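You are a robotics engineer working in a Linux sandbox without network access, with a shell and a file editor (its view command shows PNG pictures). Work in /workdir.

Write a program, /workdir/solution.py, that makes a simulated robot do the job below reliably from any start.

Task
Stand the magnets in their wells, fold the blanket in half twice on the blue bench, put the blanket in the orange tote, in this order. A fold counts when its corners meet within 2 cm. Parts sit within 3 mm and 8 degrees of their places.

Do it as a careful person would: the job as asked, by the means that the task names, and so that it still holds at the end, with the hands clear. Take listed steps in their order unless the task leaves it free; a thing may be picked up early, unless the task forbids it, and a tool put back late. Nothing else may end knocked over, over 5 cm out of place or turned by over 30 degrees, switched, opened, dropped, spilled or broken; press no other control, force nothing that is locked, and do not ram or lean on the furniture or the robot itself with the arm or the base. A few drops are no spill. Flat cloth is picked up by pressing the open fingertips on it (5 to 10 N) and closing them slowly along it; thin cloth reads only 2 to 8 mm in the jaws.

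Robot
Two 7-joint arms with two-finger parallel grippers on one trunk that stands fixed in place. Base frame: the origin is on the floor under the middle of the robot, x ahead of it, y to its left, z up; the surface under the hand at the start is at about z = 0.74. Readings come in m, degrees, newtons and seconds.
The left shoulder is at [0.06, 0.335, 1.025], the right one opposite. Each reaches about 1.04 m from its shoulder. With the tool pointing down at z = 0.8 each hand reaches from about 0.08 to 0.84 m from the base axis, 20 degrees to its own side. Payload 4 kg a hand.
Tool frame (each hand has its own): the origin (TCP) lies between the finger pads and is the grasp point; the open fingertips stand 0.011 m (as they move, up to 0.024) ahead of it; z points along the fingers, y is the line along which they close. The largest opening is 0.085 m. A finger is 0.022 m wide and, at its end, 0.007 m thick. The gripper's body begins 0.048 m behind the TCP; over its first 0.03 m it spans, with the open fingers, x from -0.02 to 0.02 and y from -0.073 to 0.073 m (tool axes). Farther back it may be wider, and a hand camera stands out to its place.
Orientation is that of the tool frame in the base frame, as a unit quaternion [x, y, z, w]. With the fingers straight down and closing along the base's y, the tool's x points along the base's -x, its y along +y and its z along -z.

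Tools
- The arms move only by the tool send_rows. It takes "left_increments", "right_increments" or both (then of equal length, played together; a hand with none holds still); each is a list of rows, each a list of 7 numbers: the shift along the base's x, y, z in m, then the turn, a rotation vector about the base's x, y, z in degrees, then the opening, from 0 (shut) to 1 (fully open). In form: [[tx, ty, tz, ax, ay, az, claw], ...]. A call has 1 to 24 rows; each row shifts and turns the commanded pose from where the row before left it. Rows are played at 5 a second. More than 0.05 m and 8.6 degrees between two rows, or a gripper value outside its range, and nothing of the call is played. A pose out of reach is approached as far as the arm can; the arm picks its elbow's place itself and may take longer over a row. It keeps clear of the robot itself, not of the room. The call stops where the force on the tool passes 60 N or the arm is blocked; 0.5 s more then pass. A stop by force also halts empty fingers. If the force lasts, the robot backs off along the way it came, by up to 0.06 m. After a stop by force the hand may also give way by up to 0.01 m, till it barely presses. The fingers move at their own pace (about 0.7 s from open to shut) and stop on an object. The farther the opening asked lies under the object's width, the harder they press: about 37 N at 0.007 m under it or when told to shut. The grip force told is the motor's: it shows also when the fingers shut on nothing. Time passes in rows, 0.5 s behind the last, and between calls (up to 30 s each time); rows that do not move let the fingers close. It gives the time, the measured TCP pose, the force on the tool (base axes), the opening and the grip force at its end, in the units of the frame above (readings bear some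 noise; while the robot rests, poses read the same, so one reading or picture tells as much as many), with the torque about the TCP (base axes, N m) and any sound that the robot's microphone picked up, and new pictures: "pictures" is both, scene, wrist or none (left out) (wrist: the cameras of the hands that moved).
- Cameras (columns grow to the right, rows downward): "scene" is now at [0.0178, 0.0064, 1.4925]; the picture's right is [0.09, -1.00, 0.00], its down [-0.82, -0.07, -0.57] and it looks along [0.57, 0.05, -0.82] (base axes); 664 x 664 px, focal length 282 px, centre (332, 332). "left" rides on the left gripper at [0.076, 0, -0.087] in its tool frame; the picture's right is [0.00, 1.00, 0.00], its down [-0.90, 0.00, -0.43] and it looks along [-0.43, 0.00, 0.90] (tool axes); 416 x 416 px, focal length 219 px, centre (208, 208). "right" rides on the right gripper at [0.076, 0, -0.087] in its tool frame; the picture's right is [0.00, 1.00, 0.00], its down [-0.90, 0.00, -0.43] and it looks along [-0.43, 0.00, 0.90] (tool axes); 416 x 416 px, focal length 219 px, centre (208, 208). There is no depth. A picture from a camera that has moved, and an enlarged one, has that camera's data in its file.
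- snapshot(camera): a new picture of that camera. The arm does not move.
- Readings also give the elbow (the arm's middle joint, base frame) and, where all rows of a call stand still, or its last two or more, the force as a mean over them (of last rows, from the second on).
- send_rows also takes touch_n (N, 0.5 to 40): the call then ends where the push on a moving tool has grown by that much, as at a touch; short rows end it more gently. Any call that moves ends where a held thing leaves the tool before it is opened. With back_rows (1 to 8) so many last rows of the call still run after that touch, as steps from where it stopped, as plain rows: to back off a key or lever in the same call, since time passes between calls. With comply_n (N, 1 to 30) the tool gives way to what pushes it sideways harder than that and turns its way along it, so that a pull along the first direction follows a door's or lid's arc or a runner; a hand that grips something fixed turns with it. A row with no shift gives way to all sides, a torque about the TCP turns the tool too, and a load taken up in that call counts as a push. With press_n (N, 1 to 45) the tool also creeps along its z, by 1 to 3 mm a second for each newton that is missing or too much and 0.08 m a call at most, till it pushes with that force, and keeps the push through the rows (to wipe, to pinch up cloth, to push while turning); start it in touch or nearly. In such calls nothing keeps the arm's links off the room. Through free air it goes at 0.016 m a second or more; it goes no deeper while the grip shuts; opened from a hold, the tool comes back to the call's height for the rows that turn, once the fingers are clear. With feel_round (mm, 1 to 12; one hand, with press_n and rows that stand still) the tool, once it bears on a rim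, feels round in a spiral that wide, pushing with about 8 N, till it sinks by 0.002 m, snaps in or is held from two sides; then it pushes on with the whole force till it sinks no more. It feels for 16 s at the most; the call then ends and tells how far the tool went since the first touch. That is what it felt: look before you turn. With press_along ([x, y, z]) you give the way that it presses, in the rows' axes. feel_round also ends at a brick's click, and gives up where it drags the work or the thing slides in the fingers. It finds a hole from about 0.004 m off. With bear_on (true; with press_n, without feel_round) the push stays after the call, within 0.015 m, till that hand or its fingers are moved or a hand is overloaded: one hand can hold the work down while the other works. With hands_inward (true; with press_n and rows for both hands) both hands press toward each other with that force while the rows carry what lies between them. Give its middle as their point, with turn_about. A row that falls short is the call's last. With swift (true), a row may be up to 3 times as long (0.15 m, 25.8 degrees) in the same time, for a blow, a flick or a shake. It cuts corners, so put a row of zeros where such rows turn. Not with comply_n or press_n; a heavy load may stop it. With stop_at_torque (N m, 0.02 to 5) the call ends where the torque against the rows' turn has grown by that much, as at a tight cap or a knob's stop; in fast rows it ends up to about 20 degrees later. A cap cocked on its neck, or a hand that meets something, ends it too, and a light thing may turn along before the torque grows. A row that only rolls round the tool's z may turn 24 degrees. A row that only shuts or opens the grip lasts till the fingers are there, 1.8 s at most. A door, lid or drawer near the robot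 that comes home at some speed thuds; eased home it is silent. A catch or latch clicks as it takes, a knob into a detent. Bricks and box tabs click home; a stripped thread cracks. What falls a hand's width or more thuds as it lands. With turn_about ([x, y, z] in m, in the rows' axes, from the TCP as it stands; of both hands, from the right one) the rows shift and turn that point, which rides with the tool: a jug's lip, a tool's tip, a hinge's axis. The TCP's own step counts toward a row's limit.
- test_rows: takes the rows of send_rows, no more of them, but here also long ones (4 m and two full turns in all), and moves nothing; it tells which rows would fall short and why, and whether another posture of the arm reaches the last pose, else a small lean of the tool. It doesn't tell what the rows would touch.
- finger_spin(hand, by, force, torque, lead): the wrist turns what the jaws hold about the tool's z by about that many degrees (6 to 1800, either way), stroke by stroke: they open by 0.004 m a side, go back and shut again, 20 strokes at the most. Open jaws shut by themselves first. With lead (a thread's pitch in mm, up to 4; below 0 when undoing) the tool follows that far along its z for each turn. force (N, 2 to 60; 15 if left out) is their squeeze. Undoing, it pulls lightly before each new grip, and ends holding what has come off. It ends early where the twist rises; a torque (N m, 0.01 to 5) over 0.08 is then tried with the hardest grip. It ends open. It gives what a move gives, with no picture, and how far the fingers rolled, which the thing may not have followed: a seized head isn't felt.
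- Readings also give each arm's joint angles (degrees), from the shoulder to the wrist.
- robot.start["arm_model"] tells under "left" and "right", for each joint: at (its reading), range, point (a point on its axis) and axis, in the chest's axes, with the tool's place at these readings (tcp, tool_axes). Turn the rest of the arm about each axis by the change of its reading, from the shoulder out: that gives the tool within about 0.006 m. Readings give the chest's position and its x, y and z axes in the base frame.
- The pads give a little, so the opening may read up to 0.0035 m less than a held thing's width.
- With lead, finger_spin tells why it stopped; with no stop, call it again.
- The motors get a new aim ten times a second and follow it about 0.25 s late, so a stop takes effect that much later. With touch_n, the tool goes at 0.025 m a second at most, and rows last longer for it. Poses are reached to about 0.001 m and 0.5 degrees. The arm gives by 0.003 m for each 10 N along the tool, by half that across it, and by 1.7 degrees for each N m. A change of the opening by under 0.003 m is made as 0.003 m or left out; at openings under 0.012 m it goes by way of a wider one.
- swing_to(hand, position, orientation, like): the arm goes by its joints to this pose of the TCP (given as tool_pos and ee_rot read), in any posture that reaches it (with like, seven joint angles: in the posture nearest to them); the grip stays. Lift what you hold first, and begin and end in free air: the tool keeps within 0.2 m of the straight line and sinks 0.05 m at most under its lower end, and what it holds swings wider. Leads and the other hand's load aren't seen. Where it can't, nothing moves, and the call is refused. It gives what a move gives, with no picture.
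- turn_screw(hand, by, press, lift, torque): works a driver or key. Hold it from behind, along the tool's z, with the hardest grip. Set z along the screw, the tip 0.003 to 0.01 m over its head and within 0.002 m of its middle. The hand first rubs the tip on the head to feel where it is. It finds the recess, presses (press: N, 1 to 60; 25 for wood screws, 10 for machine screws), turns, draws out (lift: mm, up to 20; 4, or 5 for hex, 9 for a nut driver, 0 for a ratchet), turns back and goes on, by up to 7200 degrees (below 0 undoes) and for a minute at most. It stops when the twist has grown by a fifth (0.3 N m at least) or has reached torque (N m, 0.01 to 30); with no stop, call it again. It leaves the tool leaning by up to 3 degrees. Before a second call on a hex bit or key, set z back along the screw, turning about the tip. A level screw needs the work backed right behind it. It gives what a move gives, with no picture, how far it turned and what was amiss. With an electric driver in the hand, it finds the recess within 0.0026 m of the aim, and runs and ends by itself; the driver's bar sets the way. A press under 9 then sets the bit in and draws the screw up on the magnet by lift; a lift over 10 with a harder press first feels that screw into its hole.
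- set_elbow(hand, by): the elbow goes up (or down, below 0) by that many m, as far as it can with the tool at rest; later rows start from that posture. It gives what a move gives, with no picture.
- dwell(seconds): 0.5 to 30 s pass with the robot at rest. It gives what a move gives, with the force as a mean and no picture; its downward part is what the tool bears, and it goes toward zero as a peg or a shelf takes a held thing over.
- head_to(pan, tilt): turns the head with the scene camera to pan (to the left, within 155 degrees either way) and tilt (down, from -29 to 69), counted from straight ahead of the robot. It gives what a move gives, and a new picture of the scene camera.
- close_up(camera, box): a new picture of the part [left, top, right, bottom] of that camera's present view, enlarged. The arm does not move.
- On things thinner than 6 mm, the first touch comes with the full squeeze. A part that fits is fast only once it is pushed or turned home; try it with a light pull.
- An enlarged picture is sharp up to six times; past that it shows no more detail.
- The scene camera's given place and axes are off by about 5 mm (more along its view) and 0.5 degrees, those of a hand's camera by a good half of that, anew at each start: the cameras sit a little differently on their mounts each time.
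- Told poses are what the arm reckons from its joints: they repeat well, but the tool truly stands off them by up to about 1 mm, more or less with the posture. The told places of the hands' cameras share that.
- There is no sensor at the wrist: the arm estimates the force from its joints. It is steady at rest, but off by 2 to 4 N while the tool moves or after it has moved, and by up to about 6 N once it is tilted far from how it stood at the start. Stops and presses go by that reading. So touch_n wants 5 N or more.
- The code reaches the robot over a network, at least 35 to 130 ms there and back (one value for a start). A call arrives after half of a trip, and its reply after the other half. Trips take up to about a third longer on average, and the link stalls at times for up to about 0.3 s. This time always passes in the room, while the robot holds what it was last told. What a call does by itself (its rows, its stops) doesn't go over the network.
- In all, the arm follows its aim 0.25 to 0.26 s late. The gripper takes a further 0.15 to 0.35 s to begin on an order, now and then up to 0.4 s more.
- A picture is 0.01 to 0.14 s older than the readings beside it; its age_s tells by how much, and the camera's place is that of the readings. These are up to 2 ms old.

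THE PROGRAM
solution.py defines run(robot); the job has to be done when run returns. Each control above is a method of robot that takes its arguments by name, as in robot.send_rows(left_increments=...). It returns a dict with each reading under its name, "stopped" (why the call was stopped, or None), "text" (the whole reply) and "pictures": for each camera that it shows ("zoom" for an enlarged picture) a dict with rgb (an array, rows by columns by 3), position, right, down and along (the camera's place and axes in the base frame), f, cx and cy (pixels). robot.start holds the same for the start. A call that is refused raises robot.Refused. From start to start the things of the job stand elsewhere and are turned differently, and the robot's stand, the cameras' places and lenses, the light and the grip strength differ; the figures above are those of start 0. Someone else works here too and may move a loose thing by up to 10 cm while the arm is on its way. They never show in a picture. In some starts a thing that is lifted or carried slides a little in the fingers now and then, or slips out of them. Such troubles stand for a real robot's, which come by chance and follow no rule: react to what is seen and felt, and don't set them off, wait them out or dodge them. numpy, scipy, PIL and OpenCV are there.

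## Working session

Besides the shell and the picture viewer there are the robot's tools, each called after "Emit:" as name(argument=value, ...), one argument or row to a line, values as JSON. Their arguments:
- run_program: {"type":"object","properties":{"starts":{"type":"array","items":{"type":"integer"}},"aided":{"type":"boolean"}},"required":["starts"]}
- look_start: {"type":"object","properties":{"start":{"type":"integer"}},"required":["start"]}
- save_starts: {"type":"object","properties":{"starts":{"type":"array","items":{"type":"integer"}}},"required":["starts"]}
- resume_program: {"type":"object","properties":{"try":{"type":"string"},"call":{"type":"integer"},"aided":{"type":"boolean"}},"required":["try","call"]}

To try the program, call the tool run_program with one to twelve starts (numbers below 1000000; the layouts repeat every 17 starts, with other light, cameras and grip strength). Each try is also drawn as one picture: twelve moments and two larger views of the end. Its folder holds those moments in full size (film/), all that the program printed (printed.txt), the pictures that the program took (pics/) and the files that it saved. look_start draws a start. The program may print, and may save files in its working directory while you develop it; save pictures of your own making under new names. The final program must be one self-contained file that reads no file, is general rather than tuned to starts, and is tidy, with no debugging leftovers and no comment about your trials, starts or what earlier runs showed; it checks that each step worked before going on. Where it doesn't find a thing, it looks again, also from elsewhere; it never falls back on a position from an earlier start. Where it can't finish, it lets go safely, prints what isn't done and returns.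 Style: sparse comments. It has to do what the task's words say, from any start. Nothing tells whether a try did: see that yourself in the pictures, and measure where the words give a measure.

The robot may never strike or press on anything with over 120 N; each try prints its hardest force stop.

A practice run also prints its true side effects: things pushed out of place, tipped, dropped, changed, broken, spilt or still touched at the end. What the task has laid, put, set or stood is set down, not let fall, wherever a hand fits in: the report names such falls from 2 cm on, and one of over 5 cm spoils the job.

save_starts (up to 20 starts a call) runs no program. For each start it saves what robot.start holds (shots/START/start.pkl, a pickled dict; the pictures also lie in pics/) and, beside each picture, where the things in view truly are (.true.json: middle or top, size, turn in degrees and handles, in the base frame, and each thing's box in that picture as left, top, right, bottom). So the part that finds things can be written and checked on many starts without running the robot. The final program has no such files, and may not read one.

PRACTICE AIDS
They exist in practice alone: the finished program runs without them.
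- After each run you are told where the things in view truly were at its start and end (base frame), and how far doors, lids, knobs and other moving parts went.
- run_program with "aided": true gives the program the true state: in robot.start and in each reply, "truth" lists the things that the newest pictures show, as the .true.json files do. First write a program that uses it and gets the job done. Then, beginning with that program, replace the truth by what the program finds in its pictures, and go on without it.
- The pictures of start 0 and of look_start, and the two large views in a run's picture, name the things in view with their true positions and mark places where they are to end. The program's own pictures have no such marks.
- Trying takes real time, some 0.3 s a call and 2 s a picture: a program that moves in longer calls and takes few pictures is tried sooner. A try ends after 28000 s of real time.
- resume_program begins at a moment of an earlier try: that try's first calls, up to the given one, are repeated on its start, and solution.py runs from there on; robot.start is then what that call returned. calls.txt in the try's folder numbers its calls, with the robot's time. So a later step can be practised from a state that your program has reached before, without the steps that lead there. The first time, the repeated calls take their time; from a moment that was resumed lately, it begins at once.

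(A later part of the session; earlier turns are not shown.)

```bash
cd /workdir; python3 -c "
import pickle, json, numpy as np
for s in range(17):
    d=pickle.load(open(f'shots/{s}/start.pkl','rb'))
    p=d['pictures']
    print(s,d['left_tool_pos'],d['left_ee_rot'],d['right_tool_pos'],d['right_ee_rot'],d['head pan, tilt'],p['scene']['position'],p['scene']['f'],p['left']['f'],p['right']['f'],d['chest position'],d['left_joint angles'],d['right_joint angles'])
for s in [1,2,4]:
  for t in json.load(open(f'shots/{s}/pics/000_scene.true.json'))['things']:
    if t['name'] in('blue bench','blanket','orange tote'): print(s,t)
"
python3 -c "
from PIL import Image
W=Image.new('RGB',(1664,832))
W.paste(Image.open('/workdir/shots/0/pics/000_left.png').resize((832,832),Image.LANCZOS),(0,0))
W.paste(Image.open('/workdir/shots/0/pics/000_right.png').resize((832,832),Image.LANCZOS),(832,0))
W.save('/workdir/v/a.png')"
```

```text
0 [0.427, 0.1702, 1.0618] [0.0, 1.0, 0.0, 0.0] [0.4878, -0.3063, 1.0291] [0.0, 1.0, 0.0, 0.001] [5.0, 55.0] [0.0178 0.0064 1.4925] 281.5 218.9 218.9 [0.0001, -0.0, 1.0248] [-4.5, 16.2, -37.1, 88.1, 9.8, 79.1, 146.6] [-38.0, 31.3, -66.8, 87.2, 29.0, 80.5, 149.5]
1 [0.376, -0.019, 0.977] [-0.001, 1.0, 0.0, 0.0] [0.5163, -0.4467, 0.9771] [0.0, 1.0, 0.0, 0.0] [-14.2, 52.0] [ 0.0189 -0.0189  1.4964] 284.0 218.9 218.9 [0.0001, 0.0, 1.0247] [42.8, 25.6, -7.3, 86.7, 3.4, 67.9, 129.2] [17.0, 30.9, 50.2, 88.1, -24.4, 72.5, -143.3]
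2 [0.4958, 0.2212, 1.0208] [0.0, 1.0, -0.002, -0.001] [0.4972, -0.2203, 0.9883] [0.001, 1.0, 0.0, 0.001] [8.4, 56.4] [0.0158 0.0106 1.4907] 304.5 218.9 218.9 [-0.0, -0.0001, 1.0248] [-26.0, 37.1, -70.9, 84.3, 34.9, 83.1, 134.8] [-20.7, 32.6, -56.1, 88.4, 27.8, 73.8, 140.8]
3 [0.5252, 0.1398, 1.0094] [-0.001, 1.0, 0.0, 0.0] [0.4538, -0.2992, 1.0623] [0.0, 1.0, 0.0, 0.0] [4.7, 47.4] [0.0254 0.0067 1.5029] 260.4 218.9 218.9 [0.0001, 0.0, 1.0247] [5.5, 31.0, -28.5, 75.4, 14.6, 77.2, 146.2] [-45.6, 34.7, -85.6, 88.3, 34.6, 88.8, 140.1]
4 [0.3745, -0.0321, 1.0355] [0.0, 1.0, 0.0, -0.001] [0.0618, -0.6763, 1.0526] [0.001, 1.0, 0.0, 0.0] [-46.5, 48.5] [-5.0000e-04 -5.8600e-02  1.5012e+00] 274.7 218.9 218.9 [0.0001, -0.0, 1.025] [53.3, 24.0, 7.0, 77.8, -3.0, 78.4, 133.8] [-84.9, 5.7, 5.6, 99.3, -0.6, 75.0, -89.4]
5 [0.3758, -0.0165, 0.9786] [-0.001, 1.0, 0.0, 0.0] [0.5565, -0.4658, 0.9934] [0.0, 1.0, 0.0, 0.0] [-13.9, 51.7] [ 0.0193 -0.0187  1.4969] 260.6 218.9 218.9 [0.0001, 0.0001, 1.0248] [42.6, 25.3, -7.4, 86.9, 3.4, 68.1, 129.4] [12.6, 36.2, 50.8, 76.7, -27.6, 79.8, -142.5]
6 [0.5206, 0.1567, 0.9804] [-0.001, 1.0, 0.0, 0.0] [0.484, -0.2474, 1.0049] [-0.001, 1.0, 0.001, 0.001] [9.6, 51.3] [0.0209 0.013  1.4975] 339.2 218.9 218.9 [-0.0, 0.0, 1.0247] [-7.4, 36.3, -49.2, 80.8, 27.7, 75.3, 136.7] [-30.5, 34.5, -68.6, 89.8, 32.5, 78.1, 138.6]
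7 [0.3758, -0.0215, 1.0353] [-0.001, 1.0, 0.0, 0.0] [0.4678, -0.5499, 1.0238] [-0.001, 1.0, 0.0, 0.0] [2.1, 54.6] [0.0185 0.0027 1.493 ] 252.9 218.9 218.9 [-0.0001, -0.0002, 1.0247] [45.6, 23.3, -3.6, 79.0, 1.5, 77.7, 130.7] [-5.8, 24.1, 34.6, 83.5, -13.8, 76.7, -138.8]
8 [0.5094, 0.1875, 1.0162] [0.0, 1.0, 0.0, 0.0] [0.4669, -0.2778, 1.0136] [0.0, 1.0, 0.0, -0.001] [11.6, 46.7] [0.0247 0.0166 1.5039] 253.6 218.9 218.9 [0.0, -0.0001, 1.0249] [-5.0, 28.0, -35.9, 81.0, 16.4, 76.3, 148.4] [-40.0, 39.7, -83.3, 92.4, 39.6, 84.0, 133.6]
9 [0.3752, -0.0237, 1.0153] [0.001, 1.0, 0.0, 0.0] [0.4466, -0.6151, 1.0524] [0.0, 1.0, 0.0, 0.0] [-1.5, 54.2] [ 0.0189 -0.002   1.4935] 277.5 218.9 218.9 [-0.0, 0.0, 1.0248] [45.8, 24.1, -3.5, 81.5, 1.5, 74.4, 130.7] [-19.6, 24.6, 27.0, 75.8, -11.0, 82.1, -134.0]
10 [0.5136, 0.1778, 1.0355] [-0.001, 1.0, 0.0, 0.001] [0.4701, -0.2727, 1.0644] [-0.001, 1.0, 0.0, 0.0] [4.3, 49.9] [0.0232 0.0059 1.4994] 307.2 218.9 218.9 [-0.0001, -0.0001, 1.0247] [-15.1, 36.5, -62.4, 76.5, 32.0, 85.4, 135.1] [-38.1, 33.3, -78.8, 84.8, 32.6, 88.2, 140.4]
11 [0.5361, 0.0885, 0.9788] [0.0, 1.0, 0.0, 0.0] [0.4677, -0.2786, 1.0256] [0.001, 1.0, 0.001, 0.0] [0.1, 49.5] [2.3800e-02 2.0000e-04 1.4999e+00] 326.3 218.9 218.9 [0.0, 0.0, 1.0247] [11.8, 36.4, -27.8, 72.0, 16.6, 75.5, 140.9] [-40.2, 38.5, -83.0, 90.8, 38.2, 85.0, 135.1]
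12 [0.542, -0.0382, 1.078] [0.0, 1.0, 0.0, 0.0] [0.4668, -0.4763, 1.0563] [-0.001, 1.0, 0.0, 0.0] [-11.8, 54.8] [ 0.0168 -0.0152  1.4927] 295.4 218.9 218.9 [0.0001, -0.0002, 1.0248] [34.7, 45.8, -9.3, 32.0, 6.9, 102.5, 140.2] [14.7, 21.0, 50.3, 85.4, -16.2, 81.2, -143.7]
13 [0.448, 0.1033, 1.0732] [-0.001, 1.0, 0.0, 0.0] [0.5402, -0.3189, 0.9889] [0.001, 1.0, 0.001, -0.001] [-1.0, 50.7] [ 2.2600e-02 -1.4000e-03  1.4982e+00] 283.3 218.9 218.9 [-0.0001, -0.0001, 1.0249] [12.6, 21.3, -26.5, 77.4, 9.4, 83.4, 141.3] [-33.0, 39.7, -62.7, 82.0, 35.2, 79.5, 149.4]
14 [0.5418, 0.0354, 1.0762] [0.0, 1.0, 0.0, -0.001] [0.5447, -0.3997, 1.0043] [-0.001, 1.0, 0.0, -0.001] [-0.5, 55.5] [ 1.7600e-02 -6.0000e-04  1.4919e+00] 301.9 218.9 218.9 [-0.0001, 0.0, 1.0249] [24.2, 37.9, -17.3, 48.5, 10.5, 94.8, 142.9] [27.6, 36.8, 64.6, 81.1, -33.1, 82.6, -143.4]
15 [0.456, 0.059, 1.0099] [-0.001, 1.0, 0.0, 0.0] [0.5132, -0.3592, 1.011] [-0.001, 1.0, 0.0, 0.0] [-7.8, 48.7] [ 0.0238 -0.0109  1.501 ] 252.2 218.9 218.9 [-0.0001, -0.0001, 1.0248] [20.1, 26.9, -22.3, 80.4, 10.2, 74.7, 137.0] [30.0, 26.9, 52.2, 87.5, -21.7, 76.2, -155.5]
16 [0.3755, 0.0029, 0.989] [0.001, 1.0, -0.001, 0.0] [0.5074, -0.5556, 0.996] [-0.001, 1.0, -0.001, 0.0] [-14.3, 57.4] [ 0.0132 -0.0177  1.4895] 310.6 218.9 218.9 [0.0001, -0.0001, 1.0249] [51.4, 22.5, 8.1, 89.0, -3.3, 68.6, 137.4] [-7.0, 30.2, 33.1, 79.2, -16.5, 75.3, -139.3]
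1 {'name': 'blanket', 'centre': [0.621, 0.149, 0.76], 'corners': [[0.463, 0.176, 0.741], [0.467, 0.113, 0.742], [0.782, 0.126, 0.768], [0.739, 0.227, 0.748]], 'top_z': 0.817, 'own_corners': [[0.463, 0.176, 0.741], [0.582, 0.106, 0.741], [0.682, 0.225, 0.746], [0.626, 0.102, 0.741]], 'lies_open': 0.23, 'box': [204, 302, 258, 390]}
1 {'name': 'blue bench', 'top': [0.625, 0.234, 0.74], 'size': [1.422, 0.63], 'yaw': 90.0}
1 {'name': 'orange tote', 'top': [0.548, -0.265, 0.744], 'size': [0.224, 0.289], 'yaw': -90.0}
2 {'name': 'blanket', 'centre': [0.64, 0.321, 0.765], 'corners': [[0.501, 0.353, 0.741], [0.504, 0.288, 0.745], [0.779, 0.279, 0.753], [0.763, 0.398, 0.754]], 'top_z': 0.823, 'own_corners': [[0.501, 0.353, 0.741], [0.606, 0.287, 0.741], [0.72, 0.382, 0.741], [0.679, 0.27, 0.756]], 'lies_open': 0.19, 'box': [236, 253, 300, 326]}
2 {'name': 'blue bench', 'top': [0.725, 0.434, 0.74], 'size': [1.422, 0.63], 'yaw': 90.0}
2 {'name': 'orange tote', 'top': [0.648, -0.065, 0.744], 'size': [0.224, 0.289], 'yaw': -90.0}
4 {'name': 'blanket', 'centre': [0.622, -0.399, 0.764], 'corners': [[0.52, -0.291, 0.741], [0.494, -0.351, 0.744], [0.69, -0.521, 0.747], [0.741, -0.373, 0.745]], 'top_z': 0.827, 'own_corners': [[0.52, -0.291, 0.741], [0.562, -0.413, 0.741], [0.712, -0.373, 0.751], [0.617, -0.429, 0.775]], 'lies_open': 0.2, 'box': [247, 299, 293, 364]}
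4 {'name': 'blue bench', 'top': [0.749, -0.347, 0.74], 'size': [1.422, 0.63], 'yaw': 45.0}
4 {'name': 'orange tote', 'top': [0.341, -0.645, 0.744], 'size': [0.224, 0.289], 'yaw': -135.0}
```

View /workdir/v/a.png

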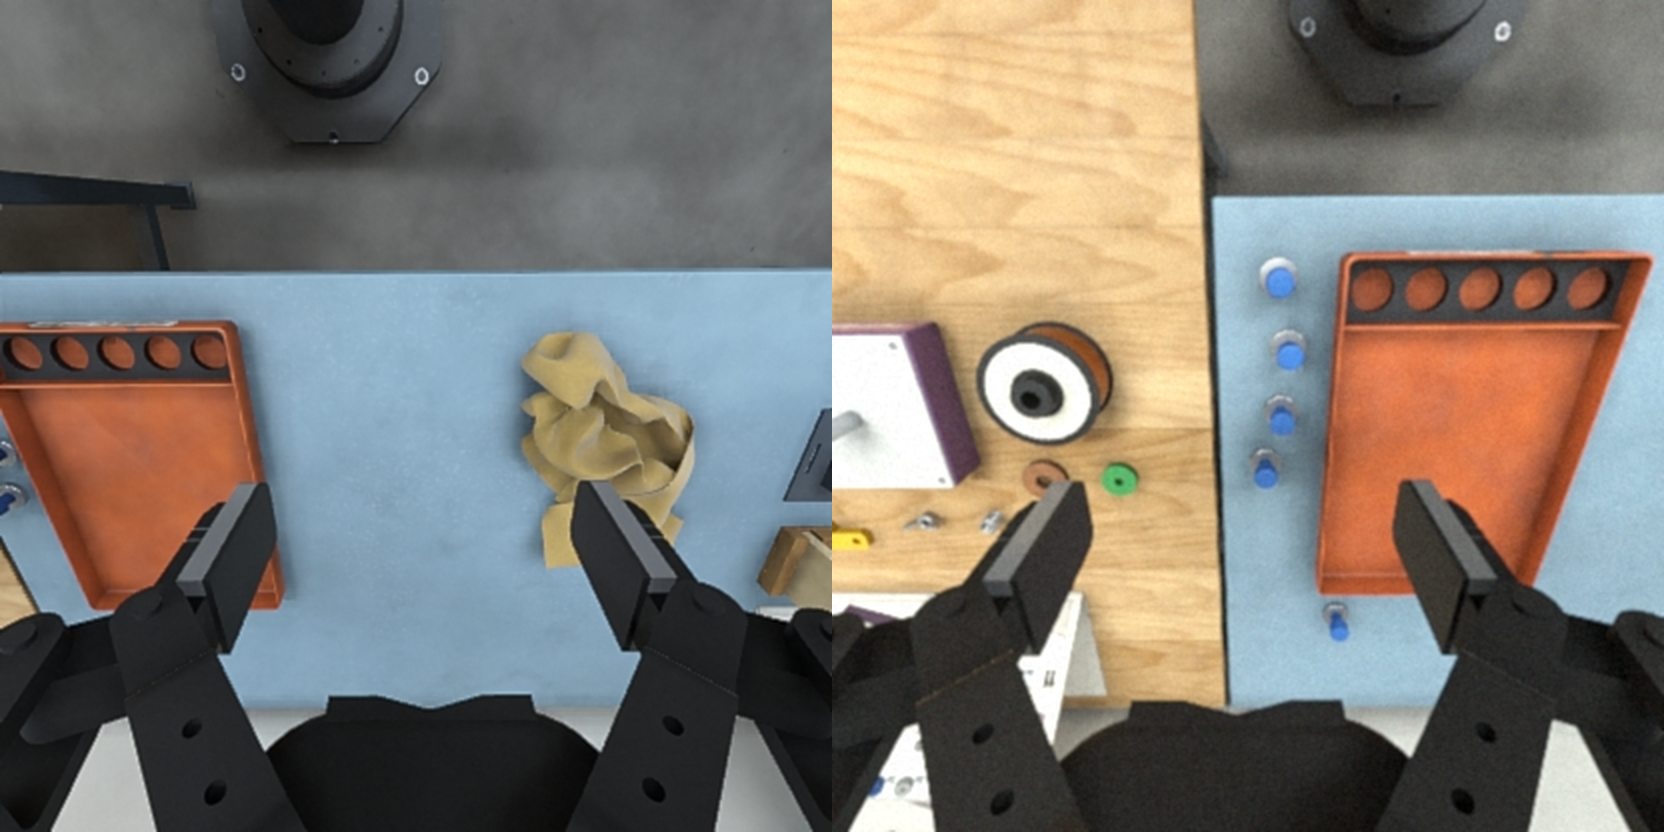

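```bash
mkdir -p /workdir/dev; cd /workdir; cat > dev/base0.py <<'EOF'
import math, time, pickle
import numpy as np
import cv2
from scipy.spatial.transform import Rotation as Rot

Z = np.array([0, 0, 1.0])

def down(yaw):
    return Rot.from_euler('z', yaw, degrees=True) * Rot.from_quat([0, 1, 0, 0])

class Bot:
    def __init__(s, robot):
        s.r = robot
        s.last = robot.start
        s.claw = {h: min(1.0, robot.start[h + '_finger_gap'] / 0.085) for h in ('left', 'right')}
        for h in s.claw:
            if robot.start[h + '_grasp_force'] > 10: s.claw[h] = 0
        s.n = 0
    def pos(s, h): return np.array(s.last[h + '_tool_pos'], float)
    def rot(s, h): return Rot.from_quat(s.last[h + '_ee_rot'])
    def gap(s, h): return s.last[h + '_finger_gap']
    def call(s, name, **k):
        t = time.time()
        r = getattr(s.r, name)(**k)
        if 'left_tool_pos' in r: s.last = r
        s.n += 1
        print(f'[{s.n}] {name} t={r.get("time")} real={time.time()-t:.1f} stop={r.get("stopped")}',
              *(f'{h[0]}: {r.get(h+"_tool_pos")} F{r.get(h+"_ft_force")} gap {r.get(h+"_finger_gap")} g{r.get(h+"_grasp_force")}' for h in ('left','right')))
        return r
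    def move(s, step=0.04, turn=8.0, hold=0, pictures='none', **k):
        goals = {h: k.pop(h) for h in ('left', 'right') if h in k}
        n = 1
        D = {}
        for h, g in goals.items():
            p, R, c = (list(g) + [None, None])[:3]
            dp = np.zeros(3) if p is None else np.asarray(p, float) - s.pos(h)
            dr = np.zeros(3) if R is None else (R * s.rot(h).inv()).as_rotvec(degrees=True)
            if c is not None: s.claw[h] = c
            D[h] = np.r_[dp, dr]
            n = max(n, math.ceil(np.linalg.norm(dp) / step), math.ceil(np.linalg.norm(dr) / turn))
        rows = {h: [list(map(float, d / n)) + [s.claw[h]]] * n + [[0] * 6 + [s.claw[h]]] * hold for h, d in D.items()}
        for i in range(0, n + hold, 24):
            r = s.call('send_rows', pictures=pictures if i + 24 >= n + hold else 'none', **{h + '_increments': v[i:i + 24] for h, v in rows.items()}, **k)
            if r['stopped']: break
        return r
    def truth(s, r, name):
        return [t for t in r['truth'] if t['name'] == name] if isinstance(r['truth'], list) else [t for t in r['truth']['things'] if t['name'] == name]
EOF
cat > dev/e1.py <<'EOF'
def run(robot):
    b = Bot(robot)
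    print(robot.start['truth'])
    r = b.move(left=([0.62, 0.37, 0.95], down(0), 1), right=([0.5, -0.2, 0.87], down(0), 1), pictures='both')
    print(r['text']); print(r.keys()); print(r['truth'])
    b.call('close_up', camera='left', box=[104, 104, 312, 312])
    b.call('close_up', camera='right', box=[0, 60, 208, 268])
    r = b.move(right=([0.524, -0.27, 0.83], down(0), 0.5), pictures='wrist')
    r = b.move(right=([0.524, -0.27, 0.768], down(0), 0.5), step=0.02, pictures='wrist')
    r = b.move(right=(None, None, 0), hold=3, pictures='wrist')
    r = b.move(right=([0.524, -0.27, 0.83],), step=0.01, pictures='wrist')
    print(r['text'])
    r = b.move(right=([0.475, -0.115, 0.83],), pictures='wrist')
    r = b.move(right=([0.475, -0.115, 0.76],), touch_n=6, pictures='wrist')
    r = b.move(right=(None, None, 0.4), hold=3, pictures='wrist')
    r = b.move(right=([0.475, -0.115, 0.86],), pictures='wrist')
    print(r['truth'])
    r = b.move(left=([0.47, 0.33, 0.80], down(0), 0.7), pictures='wrist')
    r = b.move(left=([0.47, 0.33, 0.745], down(0), 0.7), touch_n=6, pictures='wrist')
    r = b.call('send_rows', left_increments=[[0]*6+[c] for c in np.linspace(0.7, 0, 10)] + [[0]*7]*3, press_n=7, pictures='wrist')
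    b.claw['left'] = 0
    print(r['text'])
    r = b.move(left=([0.55, 0.3, 1.0],), pictures='both')
    print(b.truth(r, 'blanket'))
    r = b.move(left=([0.6, 0.25, 1.35],), right=([0.55, -0.3, 1.0], Rot.from_euler('x', 80, degrees=True) * down(90), 1), pictures='both')
    print(b.truth(r, 'blanket'))
    r = b.call('dwell', seconds=2)
    r = b.call('snapshot', camera='right')
    print(r['text'])
    print(b.truth(r, 'blanket'))
EOF
cat dev/base0.py dev/e1.py > solution.py
```

```text
(no output)
```

Emit:
run_program(
  starts=[0],
  aided=true,
)

```text
start 0: the program ran to its end; ended at 40 s after 18 calls; force stops 0; side effects: spark blanket is still touched; picture: runs/003_start0/film.png
truly, at the start (base frame, m): magnet middle [0.465, -0.28, 0.757], turned -68.0 degrees; magnet middle [0.524, -0.27, 0.757], turned -90.0 degrees; magnet middle [0.585, -0.275, 0.757], turned -85.0 degrees; magnet middle [0.642, -0.289, 0.757], turned -78.0 degrees; magnet middle [0.853, -0.202, 0.757], turned 141.0 degrees; blanket middle [0.613, 0.373, 0.76], its own corners [[0.459, 0.328, 0.741], [0.58, 0.3, 0.741], [0.656, 0.43, 0.741], [0.667, 0.32, 0.741]], 25% lying open; orange tote top [0.647, -0.115, 0.744], turned -90.0 degrees; small wire spool middle [0.55, -0.478, 0.769], turned -90.0 degrees; spool washer middle [0.66, -0.435, 0.745], turned -90.0 degrees; tote middle [0.62, -0.115, 0.756], turned -90.0 degrees; brake disc middle [0.66, -0.51, 0.745], turned -90.0 degrees; brake spring middle [0.71, -0.575, 0.75], turned -90.0 degrees
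truly, at the end (base frame, m): magnet middle [0.465, -0.28, 0.757], turned -68.0 degrees; magnet middle [0.474, -0.115, 0.761], turned -90.0 degrees; magnet middle [0.585, -0.275, 0.757], turned -85.0 degrees; magnet middle [0.642, -0.289, 0.757], turned -78.0 degrees; magnet middle [0.853, -0.202, 0.757], turned 141.0 degrees; blanket middle [0.615, 0.28, 0.995], its own corners [[0.59, 0.296, 1.159], [0.677, 0.247, 0.917], [0.589, 0.226, 0.861], [0.573, 0.313, 0.859]], 8% lying open; blue bench top [0.725, 0.384, 0.74], turned 90.0 degrees; orange tote top [0.648, -0.115, 0.744], turned -90.0 degrees; tote middle [0.62, -0.115, 0.756], turned -90.0 degrees; small wire spool middle [0.55, -0.478, 0.769], turned -90.0 degrees; spool washer middle [0.66, -0.435, 0.745], turned -90.0 degrees; brake disc middle [0.66, -0.51, 0.745], turned -90.0 degrees
, 0.7675] F[0.7, 0.4, 7.0] gap 0.0056 g3.5 r: [0.4752, -0.1154, 0.8598] F[0.8, 0.0, 0.1] gap 0.034 g0.0
time: 32.6
left_tool_pos: [0.4722, 0.3301, 0.7675]
left_ee_rot: [0.003, 1.0, -0.002, 0.001]
left_ft_force: [0.7, 0.4, 7.0]
left_mean force: [0.55, 0.52, 7.48]
left_ft_torque: [-0.4, 0.24, -0.06]
left_finger_gap: 0.0056
left_grasp_force: 3.5
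left_joint angles: [-16.6, 41.6, -23.6, 112.3, 29.7, 32.0, 153.1]
left_elbow: [0.3239, 0.4151, 1.3409]
right_tool_pos: [0.4752, -0.1154, 0.8598]
right_ee_rot: [-0.001, 1.0, 0.001, -0.002]
right_ft_force: [0.8, 0.0, 0.1]
right_mean force: [0.77, -0.1, 0.12]
right_ft_torque: [-0.03, 0.05, 0.04]
right_finger_gap: 0.034
right_grasp_force: 0.0
right_joint angles: [-4.2, 45.1, -52.6, 96.5, 40.5, 59.5, 118.1]
right_elbow: [0.353, -0.3601, 1.3251]
left joints allow a turn about the tool's z of: [60.0, -360.0]
chest position: [0.0, -0.0001, 1.0248]
chest axes: [[1.0, 0.0, 0.0001], [0.0, 1.0, 0.0001], [-0.0001, -0.0001, 1.0]]
head pan, tilt: [5.0, 55.0]
[15] send_rows t=34.6 real=9.9 stop=None l: [0.5478, 0.2996, 0.9963] F[0.0, 1.8, -2.5] gap 0.0036 g36.4 r: [0.4754, -0.1153, 0.8598] F[0.8, 0.0, 0.1] gap 0.034 g0.0
[{'name': 'blanket', 'centre': [0.621, 0.33, 0.832], 'corners': [[0.538, 0.24, 0.772], [0.615, 0.213, 0.743], [0.731, 0.413, 0.745], [0.646, 0.457, 0.744]], 'top_z': 1.008, 'own_corners': [[0.559, 0.325, 0.954], [0.55, 0.232, 0.741], [0.622, 0.382, 0.745], [0.674, 0.287, 0.741]], 'lies_open': 0.19}]
[16] send_rows t=37.4 real=13.1 stop=None l: [0.5788, 0.2714, 1.2037] F[0.8, 0.9, -2.4] gap 0.0036 g36.3 r: [0.5206, -0.2266, 0.9434] F[2.0, 0.1, -1.0] gap 0.0852 g0.1
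[{'name': 'blanket', 'centre': [0.614, 0.273, 0.998], 'corners': [[0.556, 0.23, 0.844], [0.641, 0.203, 0.829], [0.678, 0.297, 0.926], [0.584, 0.358, 0.86]], 'top_z': 1.213, 'own_corners': [[0.589, 0.297, 1.163], [0.674, 0.254, 0.916], [0.643, 0.226, 0.87], [0.646, 0.314, 0.877]], 'lies_open': 0.09}]
[17] dwell t=40.0 real=8.7 stop=None l: [0.5789, 0.2713, 1.2032] F[0.5, 0.4, -2.6] gap 0.0036 g36.9 r: [0.5204, -0.2261, 0.943] F[1.0, 0.0, -0.4] gap 0.0852 g0.1
[18] snapshot t=None real=1.2 stop=None l: None FNone gap None gNone r: None FNone gap None gNone
taken
[{'name': 'blanket', 'centre': [0.615, 0.28, 0.995], 'corners': [[0.548, 0.284, 0.833], [0.572, 0.228, 0.816], [0.676, 0.246, 0.917], [0.668, 0.335, 0.851]], 'top_z': 1.213, 'own_corners': [[0.59, 0.296, 1.159], [0.676, 0.246, 0.917], [0.588, 0.227, 0.861], [0.574, 0.314, 0.859]], 'lies_open': 0.08}]
```

```bash
cd /workdir; cut -c1-260 runs/003_start0/printed.txt | head -120; ls runs/003_start0 runs/003_start0/pics; cat runs/003_start0/calls.txt | cut -c1-200
```

```text
[{'name': 'magnet', 'centre': [0.465, -0.28, 0.757], 'size': [0.032, 0.032, 0.035], 'yaw': -68.0, 'tilt': 0, 'foot_top_z': [0.74, 0.775]}, {'name': 'magnet', 'centre': [0.524, -0.27, 0.757], 'size': [0.032, 0.032, 0.035], 'yaw': -90.0, 'tilt': 0, 'foot_top_z':
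[1] send_rows t=2.9 real=3.9 stop=None l: [0.6195, 0.3697, 0.9503] F[-1.4, 2.0, -1.8] gap 0.0852 g0.0 r: [0.4992, -0.1996, 0.8701] F[1.7, -0.8, 0.2] gap 0.0852 g0.2
time: 2.9
left_tool_pos: [0.6195, 0.3697, 0.9503]
left_ee_rot: [0.0, 1.0, -0.001, 0.0]
left_ft_force: [-1.4, 2.0, -1.8]
left_ft_torque: [-0.28, -0.12, -0.27]
left_finger_gap: 0.0852
left_grasp_force: 0.0
left_joint angles: [-18.8, 41.7, -29.2, 68.3, 19.6, 74.7, 170.7]
left_elbow: [0.3211, 0.425, 1.3411]
right_tool_pos: [0.4992, -0.1996, 0.8701]
right_ee_rot: [0.0, 1.0, 0.0, 0.001]
right_ft_force: [1.7, -0.8, 0.2]
right_ft_torque: [0.1, 0.17, 0.0]
right_finger_gap: 0.0852
right_grasp_force: 0.2
right_joint angles: [-16.4, 43.7, -54.4, 97.9, 40.5, 60.1, 128.1]
right_elbow: [0.333, -0.4189, 1.332]
left joints allow a turn about the tool's z of: [20.0, -360.0]
right joints allow a turn about the tool's z of: [360.0, -70.0]
chest position: [0.0001, -0.0, 1.0248]
chest axes: [[1.0, 0.0, 0.0], [0.0, 1.0, 0.0], [0.0, 0.0, 1.0]]
head pan, tilt: [5.0, 55.0]
dict_keys(['stopped', 'text', 'time', 'left_tool_pos', 'left_ee_rot', 'left_ft_force', 'left_ft_torque', 'left_finger_gap', 'left_grasp_force', 'left_joint angles', 'left_elbow', 'right_tool_pos', 'right_ee_rot', 'right_ft_force', 'right_ft_torque', 'right_fin
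[{'name': 'magnet', 'centre': [0.465, -0.28, 0.757], 'size': [0.032, 0.032, 0.035], 'yaw': -68.0, 'tilt': 0, 'foot_top_z': [0.74, 0.775]}, {'name': 'magnet', 'centre': [0.524, -0.27, 0.757], 'size': [0.032, 0.032, 0.035], 'yaw': -90.0, 'tilt': 0, 'foot_top_z':
[2] close_up t=None real=0.6 stop=None l: None FNone gap None gNone r: None FNone gap None gNone
[3] close_up t=None real=0.6 stop=None l: None FNone gap None gNone r: None FNone gap None gNone
[4] send_rows t=5.0 real=2.5 stop=None l: [0.6195, 0.3696, 0.9503] F[-1.4, 2.1, -1.9] gap 0.0852 g0.0 r: [0.5244, -0.2706, 0.8295] F[0.4, 0.0, -0.6] gap 0.0428 g0.1
[5] send_rows t=6.4 real=1.7 stop=None l: [0.6195, 0.3696, 0.9503] F[-1.3, 1.9, -1.7] gap 0.0852 g0.0 r: [0.524, -0.2698, 0.7682] F[1.1, -0.1, 0.4] gap 0.0428 g0.1
[6] send_rows t=8.4 real=2.3 stop=None l: [0.6195, 0.3696, 0.9503] F[-1.2, 2.1, -1.9] gap 0.0852 g0.1 r: [0.5239, -0.2696, 0.7688] F[0.9, -0.1, 1.2] gap 0.032 g36.7
[7] send_rows t=10.4 real=3.3 stop=None l: [0.6195, 0.3696, 0.9503] F[-1.5, 2.2, -1.7] gap 0.0852 g0.0 r: [0.5241, -0.2703, 0.8299] F[0.6, 0.1, -0.7] gap 0.032 g36.9
time: 10.4
left_tool_pos: [0.6195, 0.3696, 0.9503]
left_ee_rot: [0.0, 1.0, -0.001, 0.0]
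left_ft_force: [-1.5, 2.2, -1.7]
left_ft_torque: [-0.29, -0.12, -0.27]
left_finger_gap: 0.0852
left_grasp_force: 0.0
left_joint angles: [-18.8, 41.7, -29.2, 68.3, 19.6, 74.7, 170.7]
left_elbow: [0.3211, 0.425, 1.3411]
right_tool_pos: [0.5241, -0.2703, 0.8299]
right_ee_rot: [-0.001, 1.0, -0.001, -0.001]
right_ft_force: [0.6, 0.1, -0.7]
right_ft_torque: [-0.02, 0.01, 0.03]
right_finger_gap: 0.032
right_grasp_force: 36.9
right_joint angles: [-23.4, 48.1, -51.5, 98.1, 44.3, 56.5, 135.1]
right_elbow: [0.3415, -0.4601, 1.3099]
right joints allow a turn about the tool's z of: [360.0, -60.0]
chest position: [0.0001, -0.0, 1.0248]
chest axes: [[1.0, 0.0, 0.0], [0.0, 1.0, 0.0], [0.0, 0.0, 1.0]]
head pan, tilt: [5.0, 55.0]
[8] send_rows t=12.1 real=2.8 stop=None l: [0.6195, 0.3698, 0.9502] F[-1.1, 2.0, -1.7] gap 0.0852 g0.0 r: [0.4751, -0.115, 0.8289] F[1.0, -1.0, 0.3] gap 0.032 g37.1
[9] send_rows t=15.2 real=4.1 stop=stopped in row 2 (right hand): the force on the tool changed by as much as was asked; the commanded pose now lies on the row's line, as far along as the tool got l: [0.6195, 0.3696, 0.9503] F[-1.3, 1.9, -2.1] gap 0.0852 g0.1 
[10] send_rows t=16.7 real=2.3 stop=None l: [0.6195, 0.3696, 0.9503] F[-1.3, 2.0, -2.2] gap 0.0852 g0.1 r: [0.4746, -0.1149, 0.7775] F[0.4, -0.8, 0.3] gap 0.034 g0.0
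[11] send_rows t=17.9 real=1.9 stop=None l: [0.6195, 0.3696, 0.9503] F[-1.2, 2.4, -1.6] gap 0.0852 g0.1 r: [0.4755, -0.1155, 0.8604] F[0.0, 0.0, -0.2] gap 0.034 g0.1
[{'name': 'magnet', 'centre': [0.465, -0.28, 0.757], 'size': [0.032, 0.032, 0.035], 'yaw': -68.0, 'tilt': 0, 'foot_top_z': [0.74, 0.775]}, {'name': 'magnet', 'centre': [0.474, -0.115, 0.761], 'size': [0.032, 0.032, 0.035], 'yaw': -90.0, 'tilt': 0, 'foot_top_z'
[12] send_rows t=20.5 real=5.1 stop=None l: [0.4702, 0.331, 0.7987] F[0.8, 1.8, -2.6] gap 0.0592 g0.0 r: [0.4754, -0.1154, 0.8598] F[0.7, -0.1, 0.1] gap 0.034 g0.1
[13] send_rows t=23.0 real=9.7 stop=stopped in row 2 (left hand): the force on the tool changed by as much as was asked; the commanded pose now lies on the row's line, as far along as the tool got l: [0.4709, 0.3301, 0.7626] F[0.1, 0.2, 0.1] gap 0.0592 g0.4 r:
[14] send_rows t=32.6 real=39.9 stop=None l: [0.4722, 0.3301, 0.7675] F[0.7, 0.4, 7.0] gap 0.0056 g3.5 r: [0.4752, -0.1154, 0.8598] F[0.8, 0.0, 0.1] gap 0.034 g0.0
time: 32.6
left_tool_pos: [0.4722, 0.3301, 0.7675]
left_ee_rot: [0.003, 1.0, -0.002, 0.001]
left_ft_force: [0.7, 0.4, 7.0]
left_mean force: [0.55, 0.52, 7.48]
left_ft_torque: [-0.4, 0.24, -0.06]
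left_finger_gap: 0.0056
left_grasp_force: 3.5
left_joint angles: [-16.6, 41.6, -23.6, 112.3, 29.7, 32.0, 153.1]
left_elbow: [0.3239, 0.4151, 1.3409]
right_tool_pos: [0.4752, -0.1154, 0.8598]
right_ee_rot: [-0.001, 1.0, 0.001, -0.002]
right_ft_force: [0.8, 0.0, 0.1]
right_mean force: [0.77, -0.1, 0.12]
right_ft_torque: [-0.03, 0.05, 0.04]
right_finger_gap: 0.034
right_grasp_force: 0.0
right_joint angles: [-4.2, 45.1, -52.6, 96.5, 40.5, 59.5, 118.1]
right_elbow: [0.353, -0.3601, 1.3251]
left joints allow a turn about the tool's z of: [60.0, -360.0]
chest position: [0.0, -0.0001, 1.0248]
chest axes: [[1.0, 0.0, 0.0001], [0.0, 1.0, 0.0001], [-0.0001, -0.0001, 1.0]]
head pan, tilt: [5.0, 55.0]
[15] send_rows t=34.6 real=9.9 stop=None l: [0.5478, 0.2996, 0.9963] F[0.0, 1.8, -2.5] gap 0.0036 g36.4 r: [0.4754, -0.1153, 0.8598] F[0.8, 0.0, 0.1] gap 0.034 g0.0
[{'name': 'blanket', 'centre': [0.621, 0.33, 0.832], 'corners': [[0.538, 0.24, 0.772], [0.615, 0.213, 0.743], [0.731, 0.413, 0.745], [0.646, 0.457, 0.744]], 'top_z': 1.008, 'own_corners': [[0.559, 0.325, 0.954], [0.55, 0.232, 0.741], [0.622, 0.382, 0.745], [0.
[16] send_rows t=37.4 real=13.1 stop=None l: [0.5788, 0.2714, 1.2037] F[0.8, 0.9, -2.4] gap 0.0036 g36.3 r: [0.5206, -0.2266, 0.9434] F[2.0, 0.1, -1.0] gap 0.0852 g0.1
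[{'name': 'blanket', 'centre': [0.614, 0.273, 0.998], 'corners': [[0.556, 0.23, 0.844], [0.641, 0.203, 0.829], [0.678, 0.297, 0.926], [0.584, 0.358, 0.86]], 'top_z': 1.213, 'own_corners': [[0.589, 0.297, 1.163], [0.674, 0.254, 0.916], [0.643, 0.226, 0.87], [0.
[17] dwell t=40.0 real=8.7 stop=None l: [0.5789, 0.2713, 1.2032] F[0.5, 0.4, -2.6] gap 0.0036 g36.9 r: [0.5204, -0.2261, 0.943] F[1.0, 0.0, -0.4] gap 0.0852 g0.1
[18] snapshot t=None real=1.2 stop=None l: None FNone gap None gNone r: None FNone gap None gNone
taken
[{'name': 'blanket', 'centre': [0.615, 0.28, 0.995], 'corners': [[0.548, 0.284, 0.833], [0.572, 0.228, 0.816], [0.676, 0.246, 0.917], [0.668, 0.335, 0.851]], 'top_z': 1.213, 'own_corners': [[0.59, 0.296, 1.159], [0.676, 0.246, 0.917], [0.588, 0.227, 0.861], [0
runs/003_start0:
calls.txt
film
film.png
pics
printed.txt
solution.py

runs/003_start0/pics:
000_left.json
000_left.png
000_right.json
000_right.png
000_scene.json
000_scene.png
001_left.json
001_left.png
001_right.json
001_right.png
001_scene.json
001_scene.png
002_zoom.json
002_zoom.png
003_zoom.json
003_zoom.png
004_right.json
004_right.png
005_right.json
005_right.png
006_right.json
006_right.png
008_right.json
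008_right.png
009_right.json
009_right.png
010_right.json
010_right.png
012_right.json
012_right.png
013_right.json
013_right.png
014_left.json
014_left.png
016_left.json
016_left.png
017_left.json
017_left.png
019_left.json
019_left.png
019_scene.json
019_scene.png
020_left.json
020_left.png
020_right.json
020_right.png
020_scene.json
020_scene.png
022_right.json
022_right.png
1 2.9 s send_rows
2 3.1 s close_up
3 3.2 s close_up
4 5.0 s send_rows
5 6.4 s send_rows
6 8.4 s send_rows
7 10.4 s send_rows
8 12.1 s send_rows
9 15.2 s send_rows
10 16.7 s send_rows
11 17.9 s send_rows
12 20.5 s send_rows
13 23.0 s send_rows
14 32.6 s send_rows
15 34.6 s send_rows
16 37.4 s send_rows
17 40.0 s dwell
18 40.1 s snapshot
```

View /workdir/runs/003_start0/film.png

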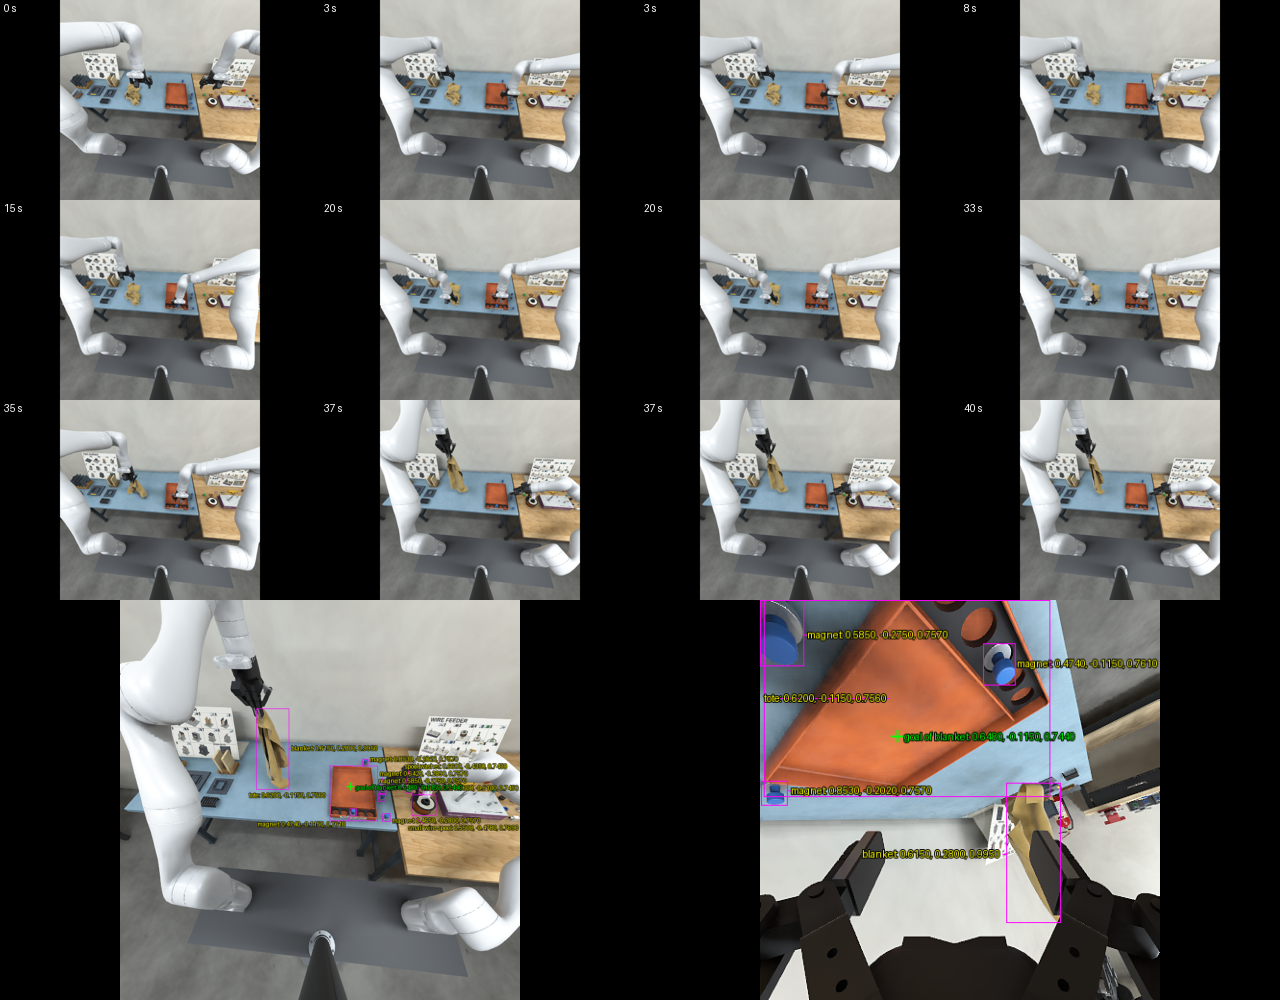

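```bash
cd /workdir; cat > dev/mont.py <<'EOF'
import sys
from PIL import Image, ImageDraw
def mont(files, out, cols=4, size=480):
    rows=(len(files)+cols-1)//cols
    W=Image.new('RGB',(cols*size,rows*size))
    for i,f in enumerate(files):
        im=Image.open(f).convert('RGB'); im.thumbnail((size,size)) if max(im.size)>size else None
        k=size/max(im.size); im=im.resize((int(im.size[0]*k),int(im.size[1]*k)),Image.LANCZOS)
        ImageDraw.Draw(im).text((4,4),f.split('/')[-1],fill='red')
        W.paste(im,((i%cols)*size,(i//cols)*size))
    W.save(out)
if __name__=='__main__':
    mont(sys.argv[4:],sys.argv[1],int(sys.argv[2]),int(sys.argv[3]))
EOF
P=runs/003_start0/pics; python3 dev/mont.py v/a.png 4 440 $P/001_left.png $P/002_zoom.png $P/001_right.png $P/003_zoom.png $P/004_right.png $P/006_right.png $P/009_right.png $P/013_right.png $P/014_left.png $P/016_left.png $P/017_left.png $P/019_left.png; cat $P/002_zoom.json; file $P/002_zoom.png
```

```text
{"position": [0.5429, 0.3698, 1.0363], "right": [-0.0012, 1.0, -0.0009], "down": [0.9034, 0.0016, 0.4288], "along": [0.4288, -0.0003, -0.9034], "f": 437.8, "cx": 208.0, "cy": 208.0, "age_s": 0.052}bash: file: command not found
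```

View /workdir/v/a.png

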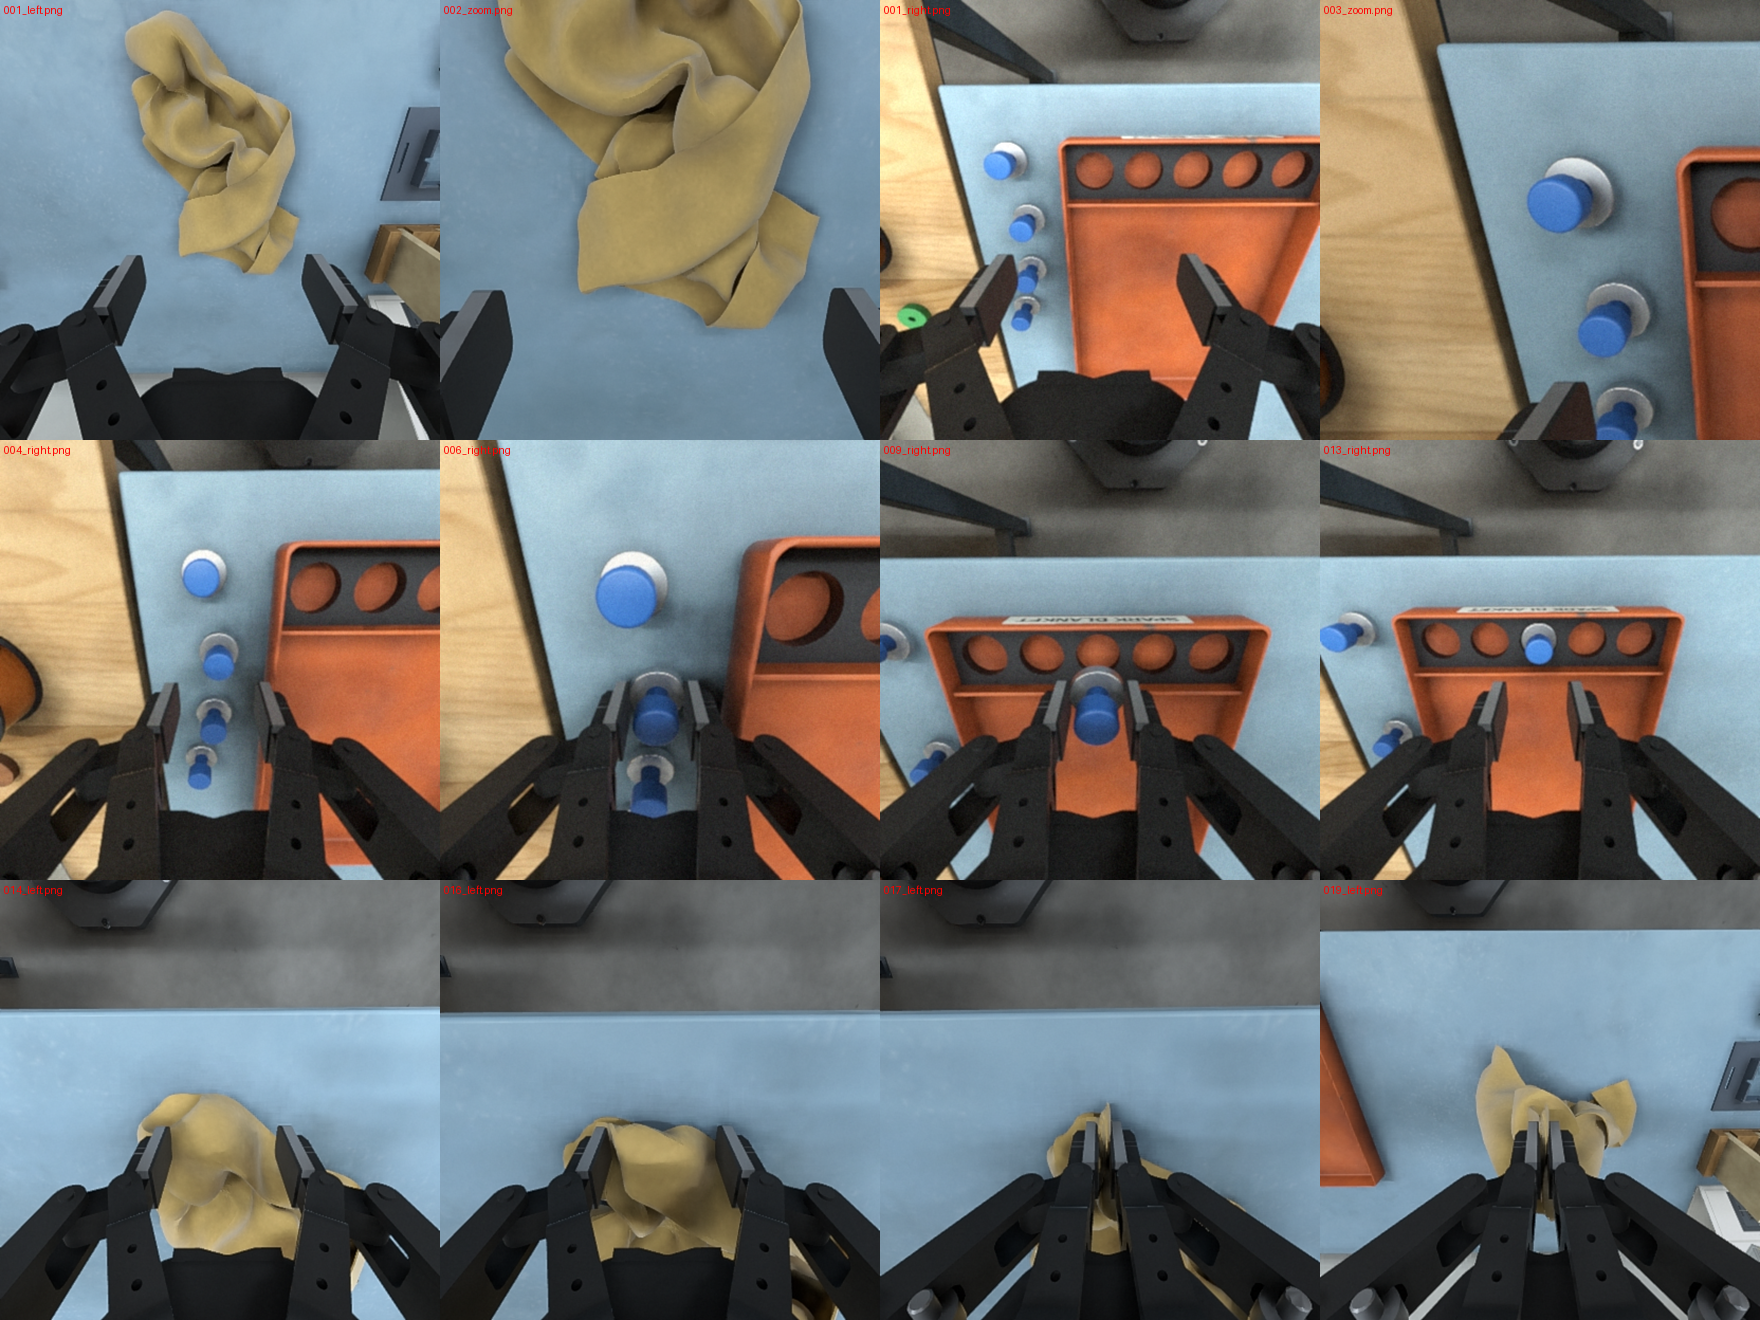

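```bash
cd /workdir; ls; ls dev runs; P=runs/003_start0/pics; python3 dev/mont.py v/a.png 3 600 $P/020_scene.png $P/020_left.png $P/022_right.png; grep -n "^\[9\]\|^\[13\]" runs/003_start0/printed.txt
```

```text
dev
pics
runs
shots
solution.py
start0
v
dev:
base0.py
e1.py
mont.py

runs:
002_start4
003_start0
55:[9] send_rows t=15.2 real=4.1 stop=stopped in row 2 (right hand): the force on the tool changed by as much as was asked; the commanded pose now lies on the row's line, as far along as the tool got l: [0.6195, 0.3696, 0.9503] F[-1.3, 1.9, -2.1] gap 0.0852 g0.1 r: [0.4746, -0.1149, 0.7775] F[0.3, -0.5, 1.7] gap 0.032 g36.8
60:[13] send_rows t=23.0 real=9.7 stop=stopped in row 2 (left hand): the force on the tool changed by as much as was asked; the commanded pose now lies on the row's line, as far along as the tool got l: [0.4709, 0.3301, 0.7626] F[0.1, 0.2, 0.1] gap 0.0592 g0.4 r: [0.4753, -0.1154, 0.8598] F[0.6, -0.2, 0.0] gap 0.034 g0.1
```

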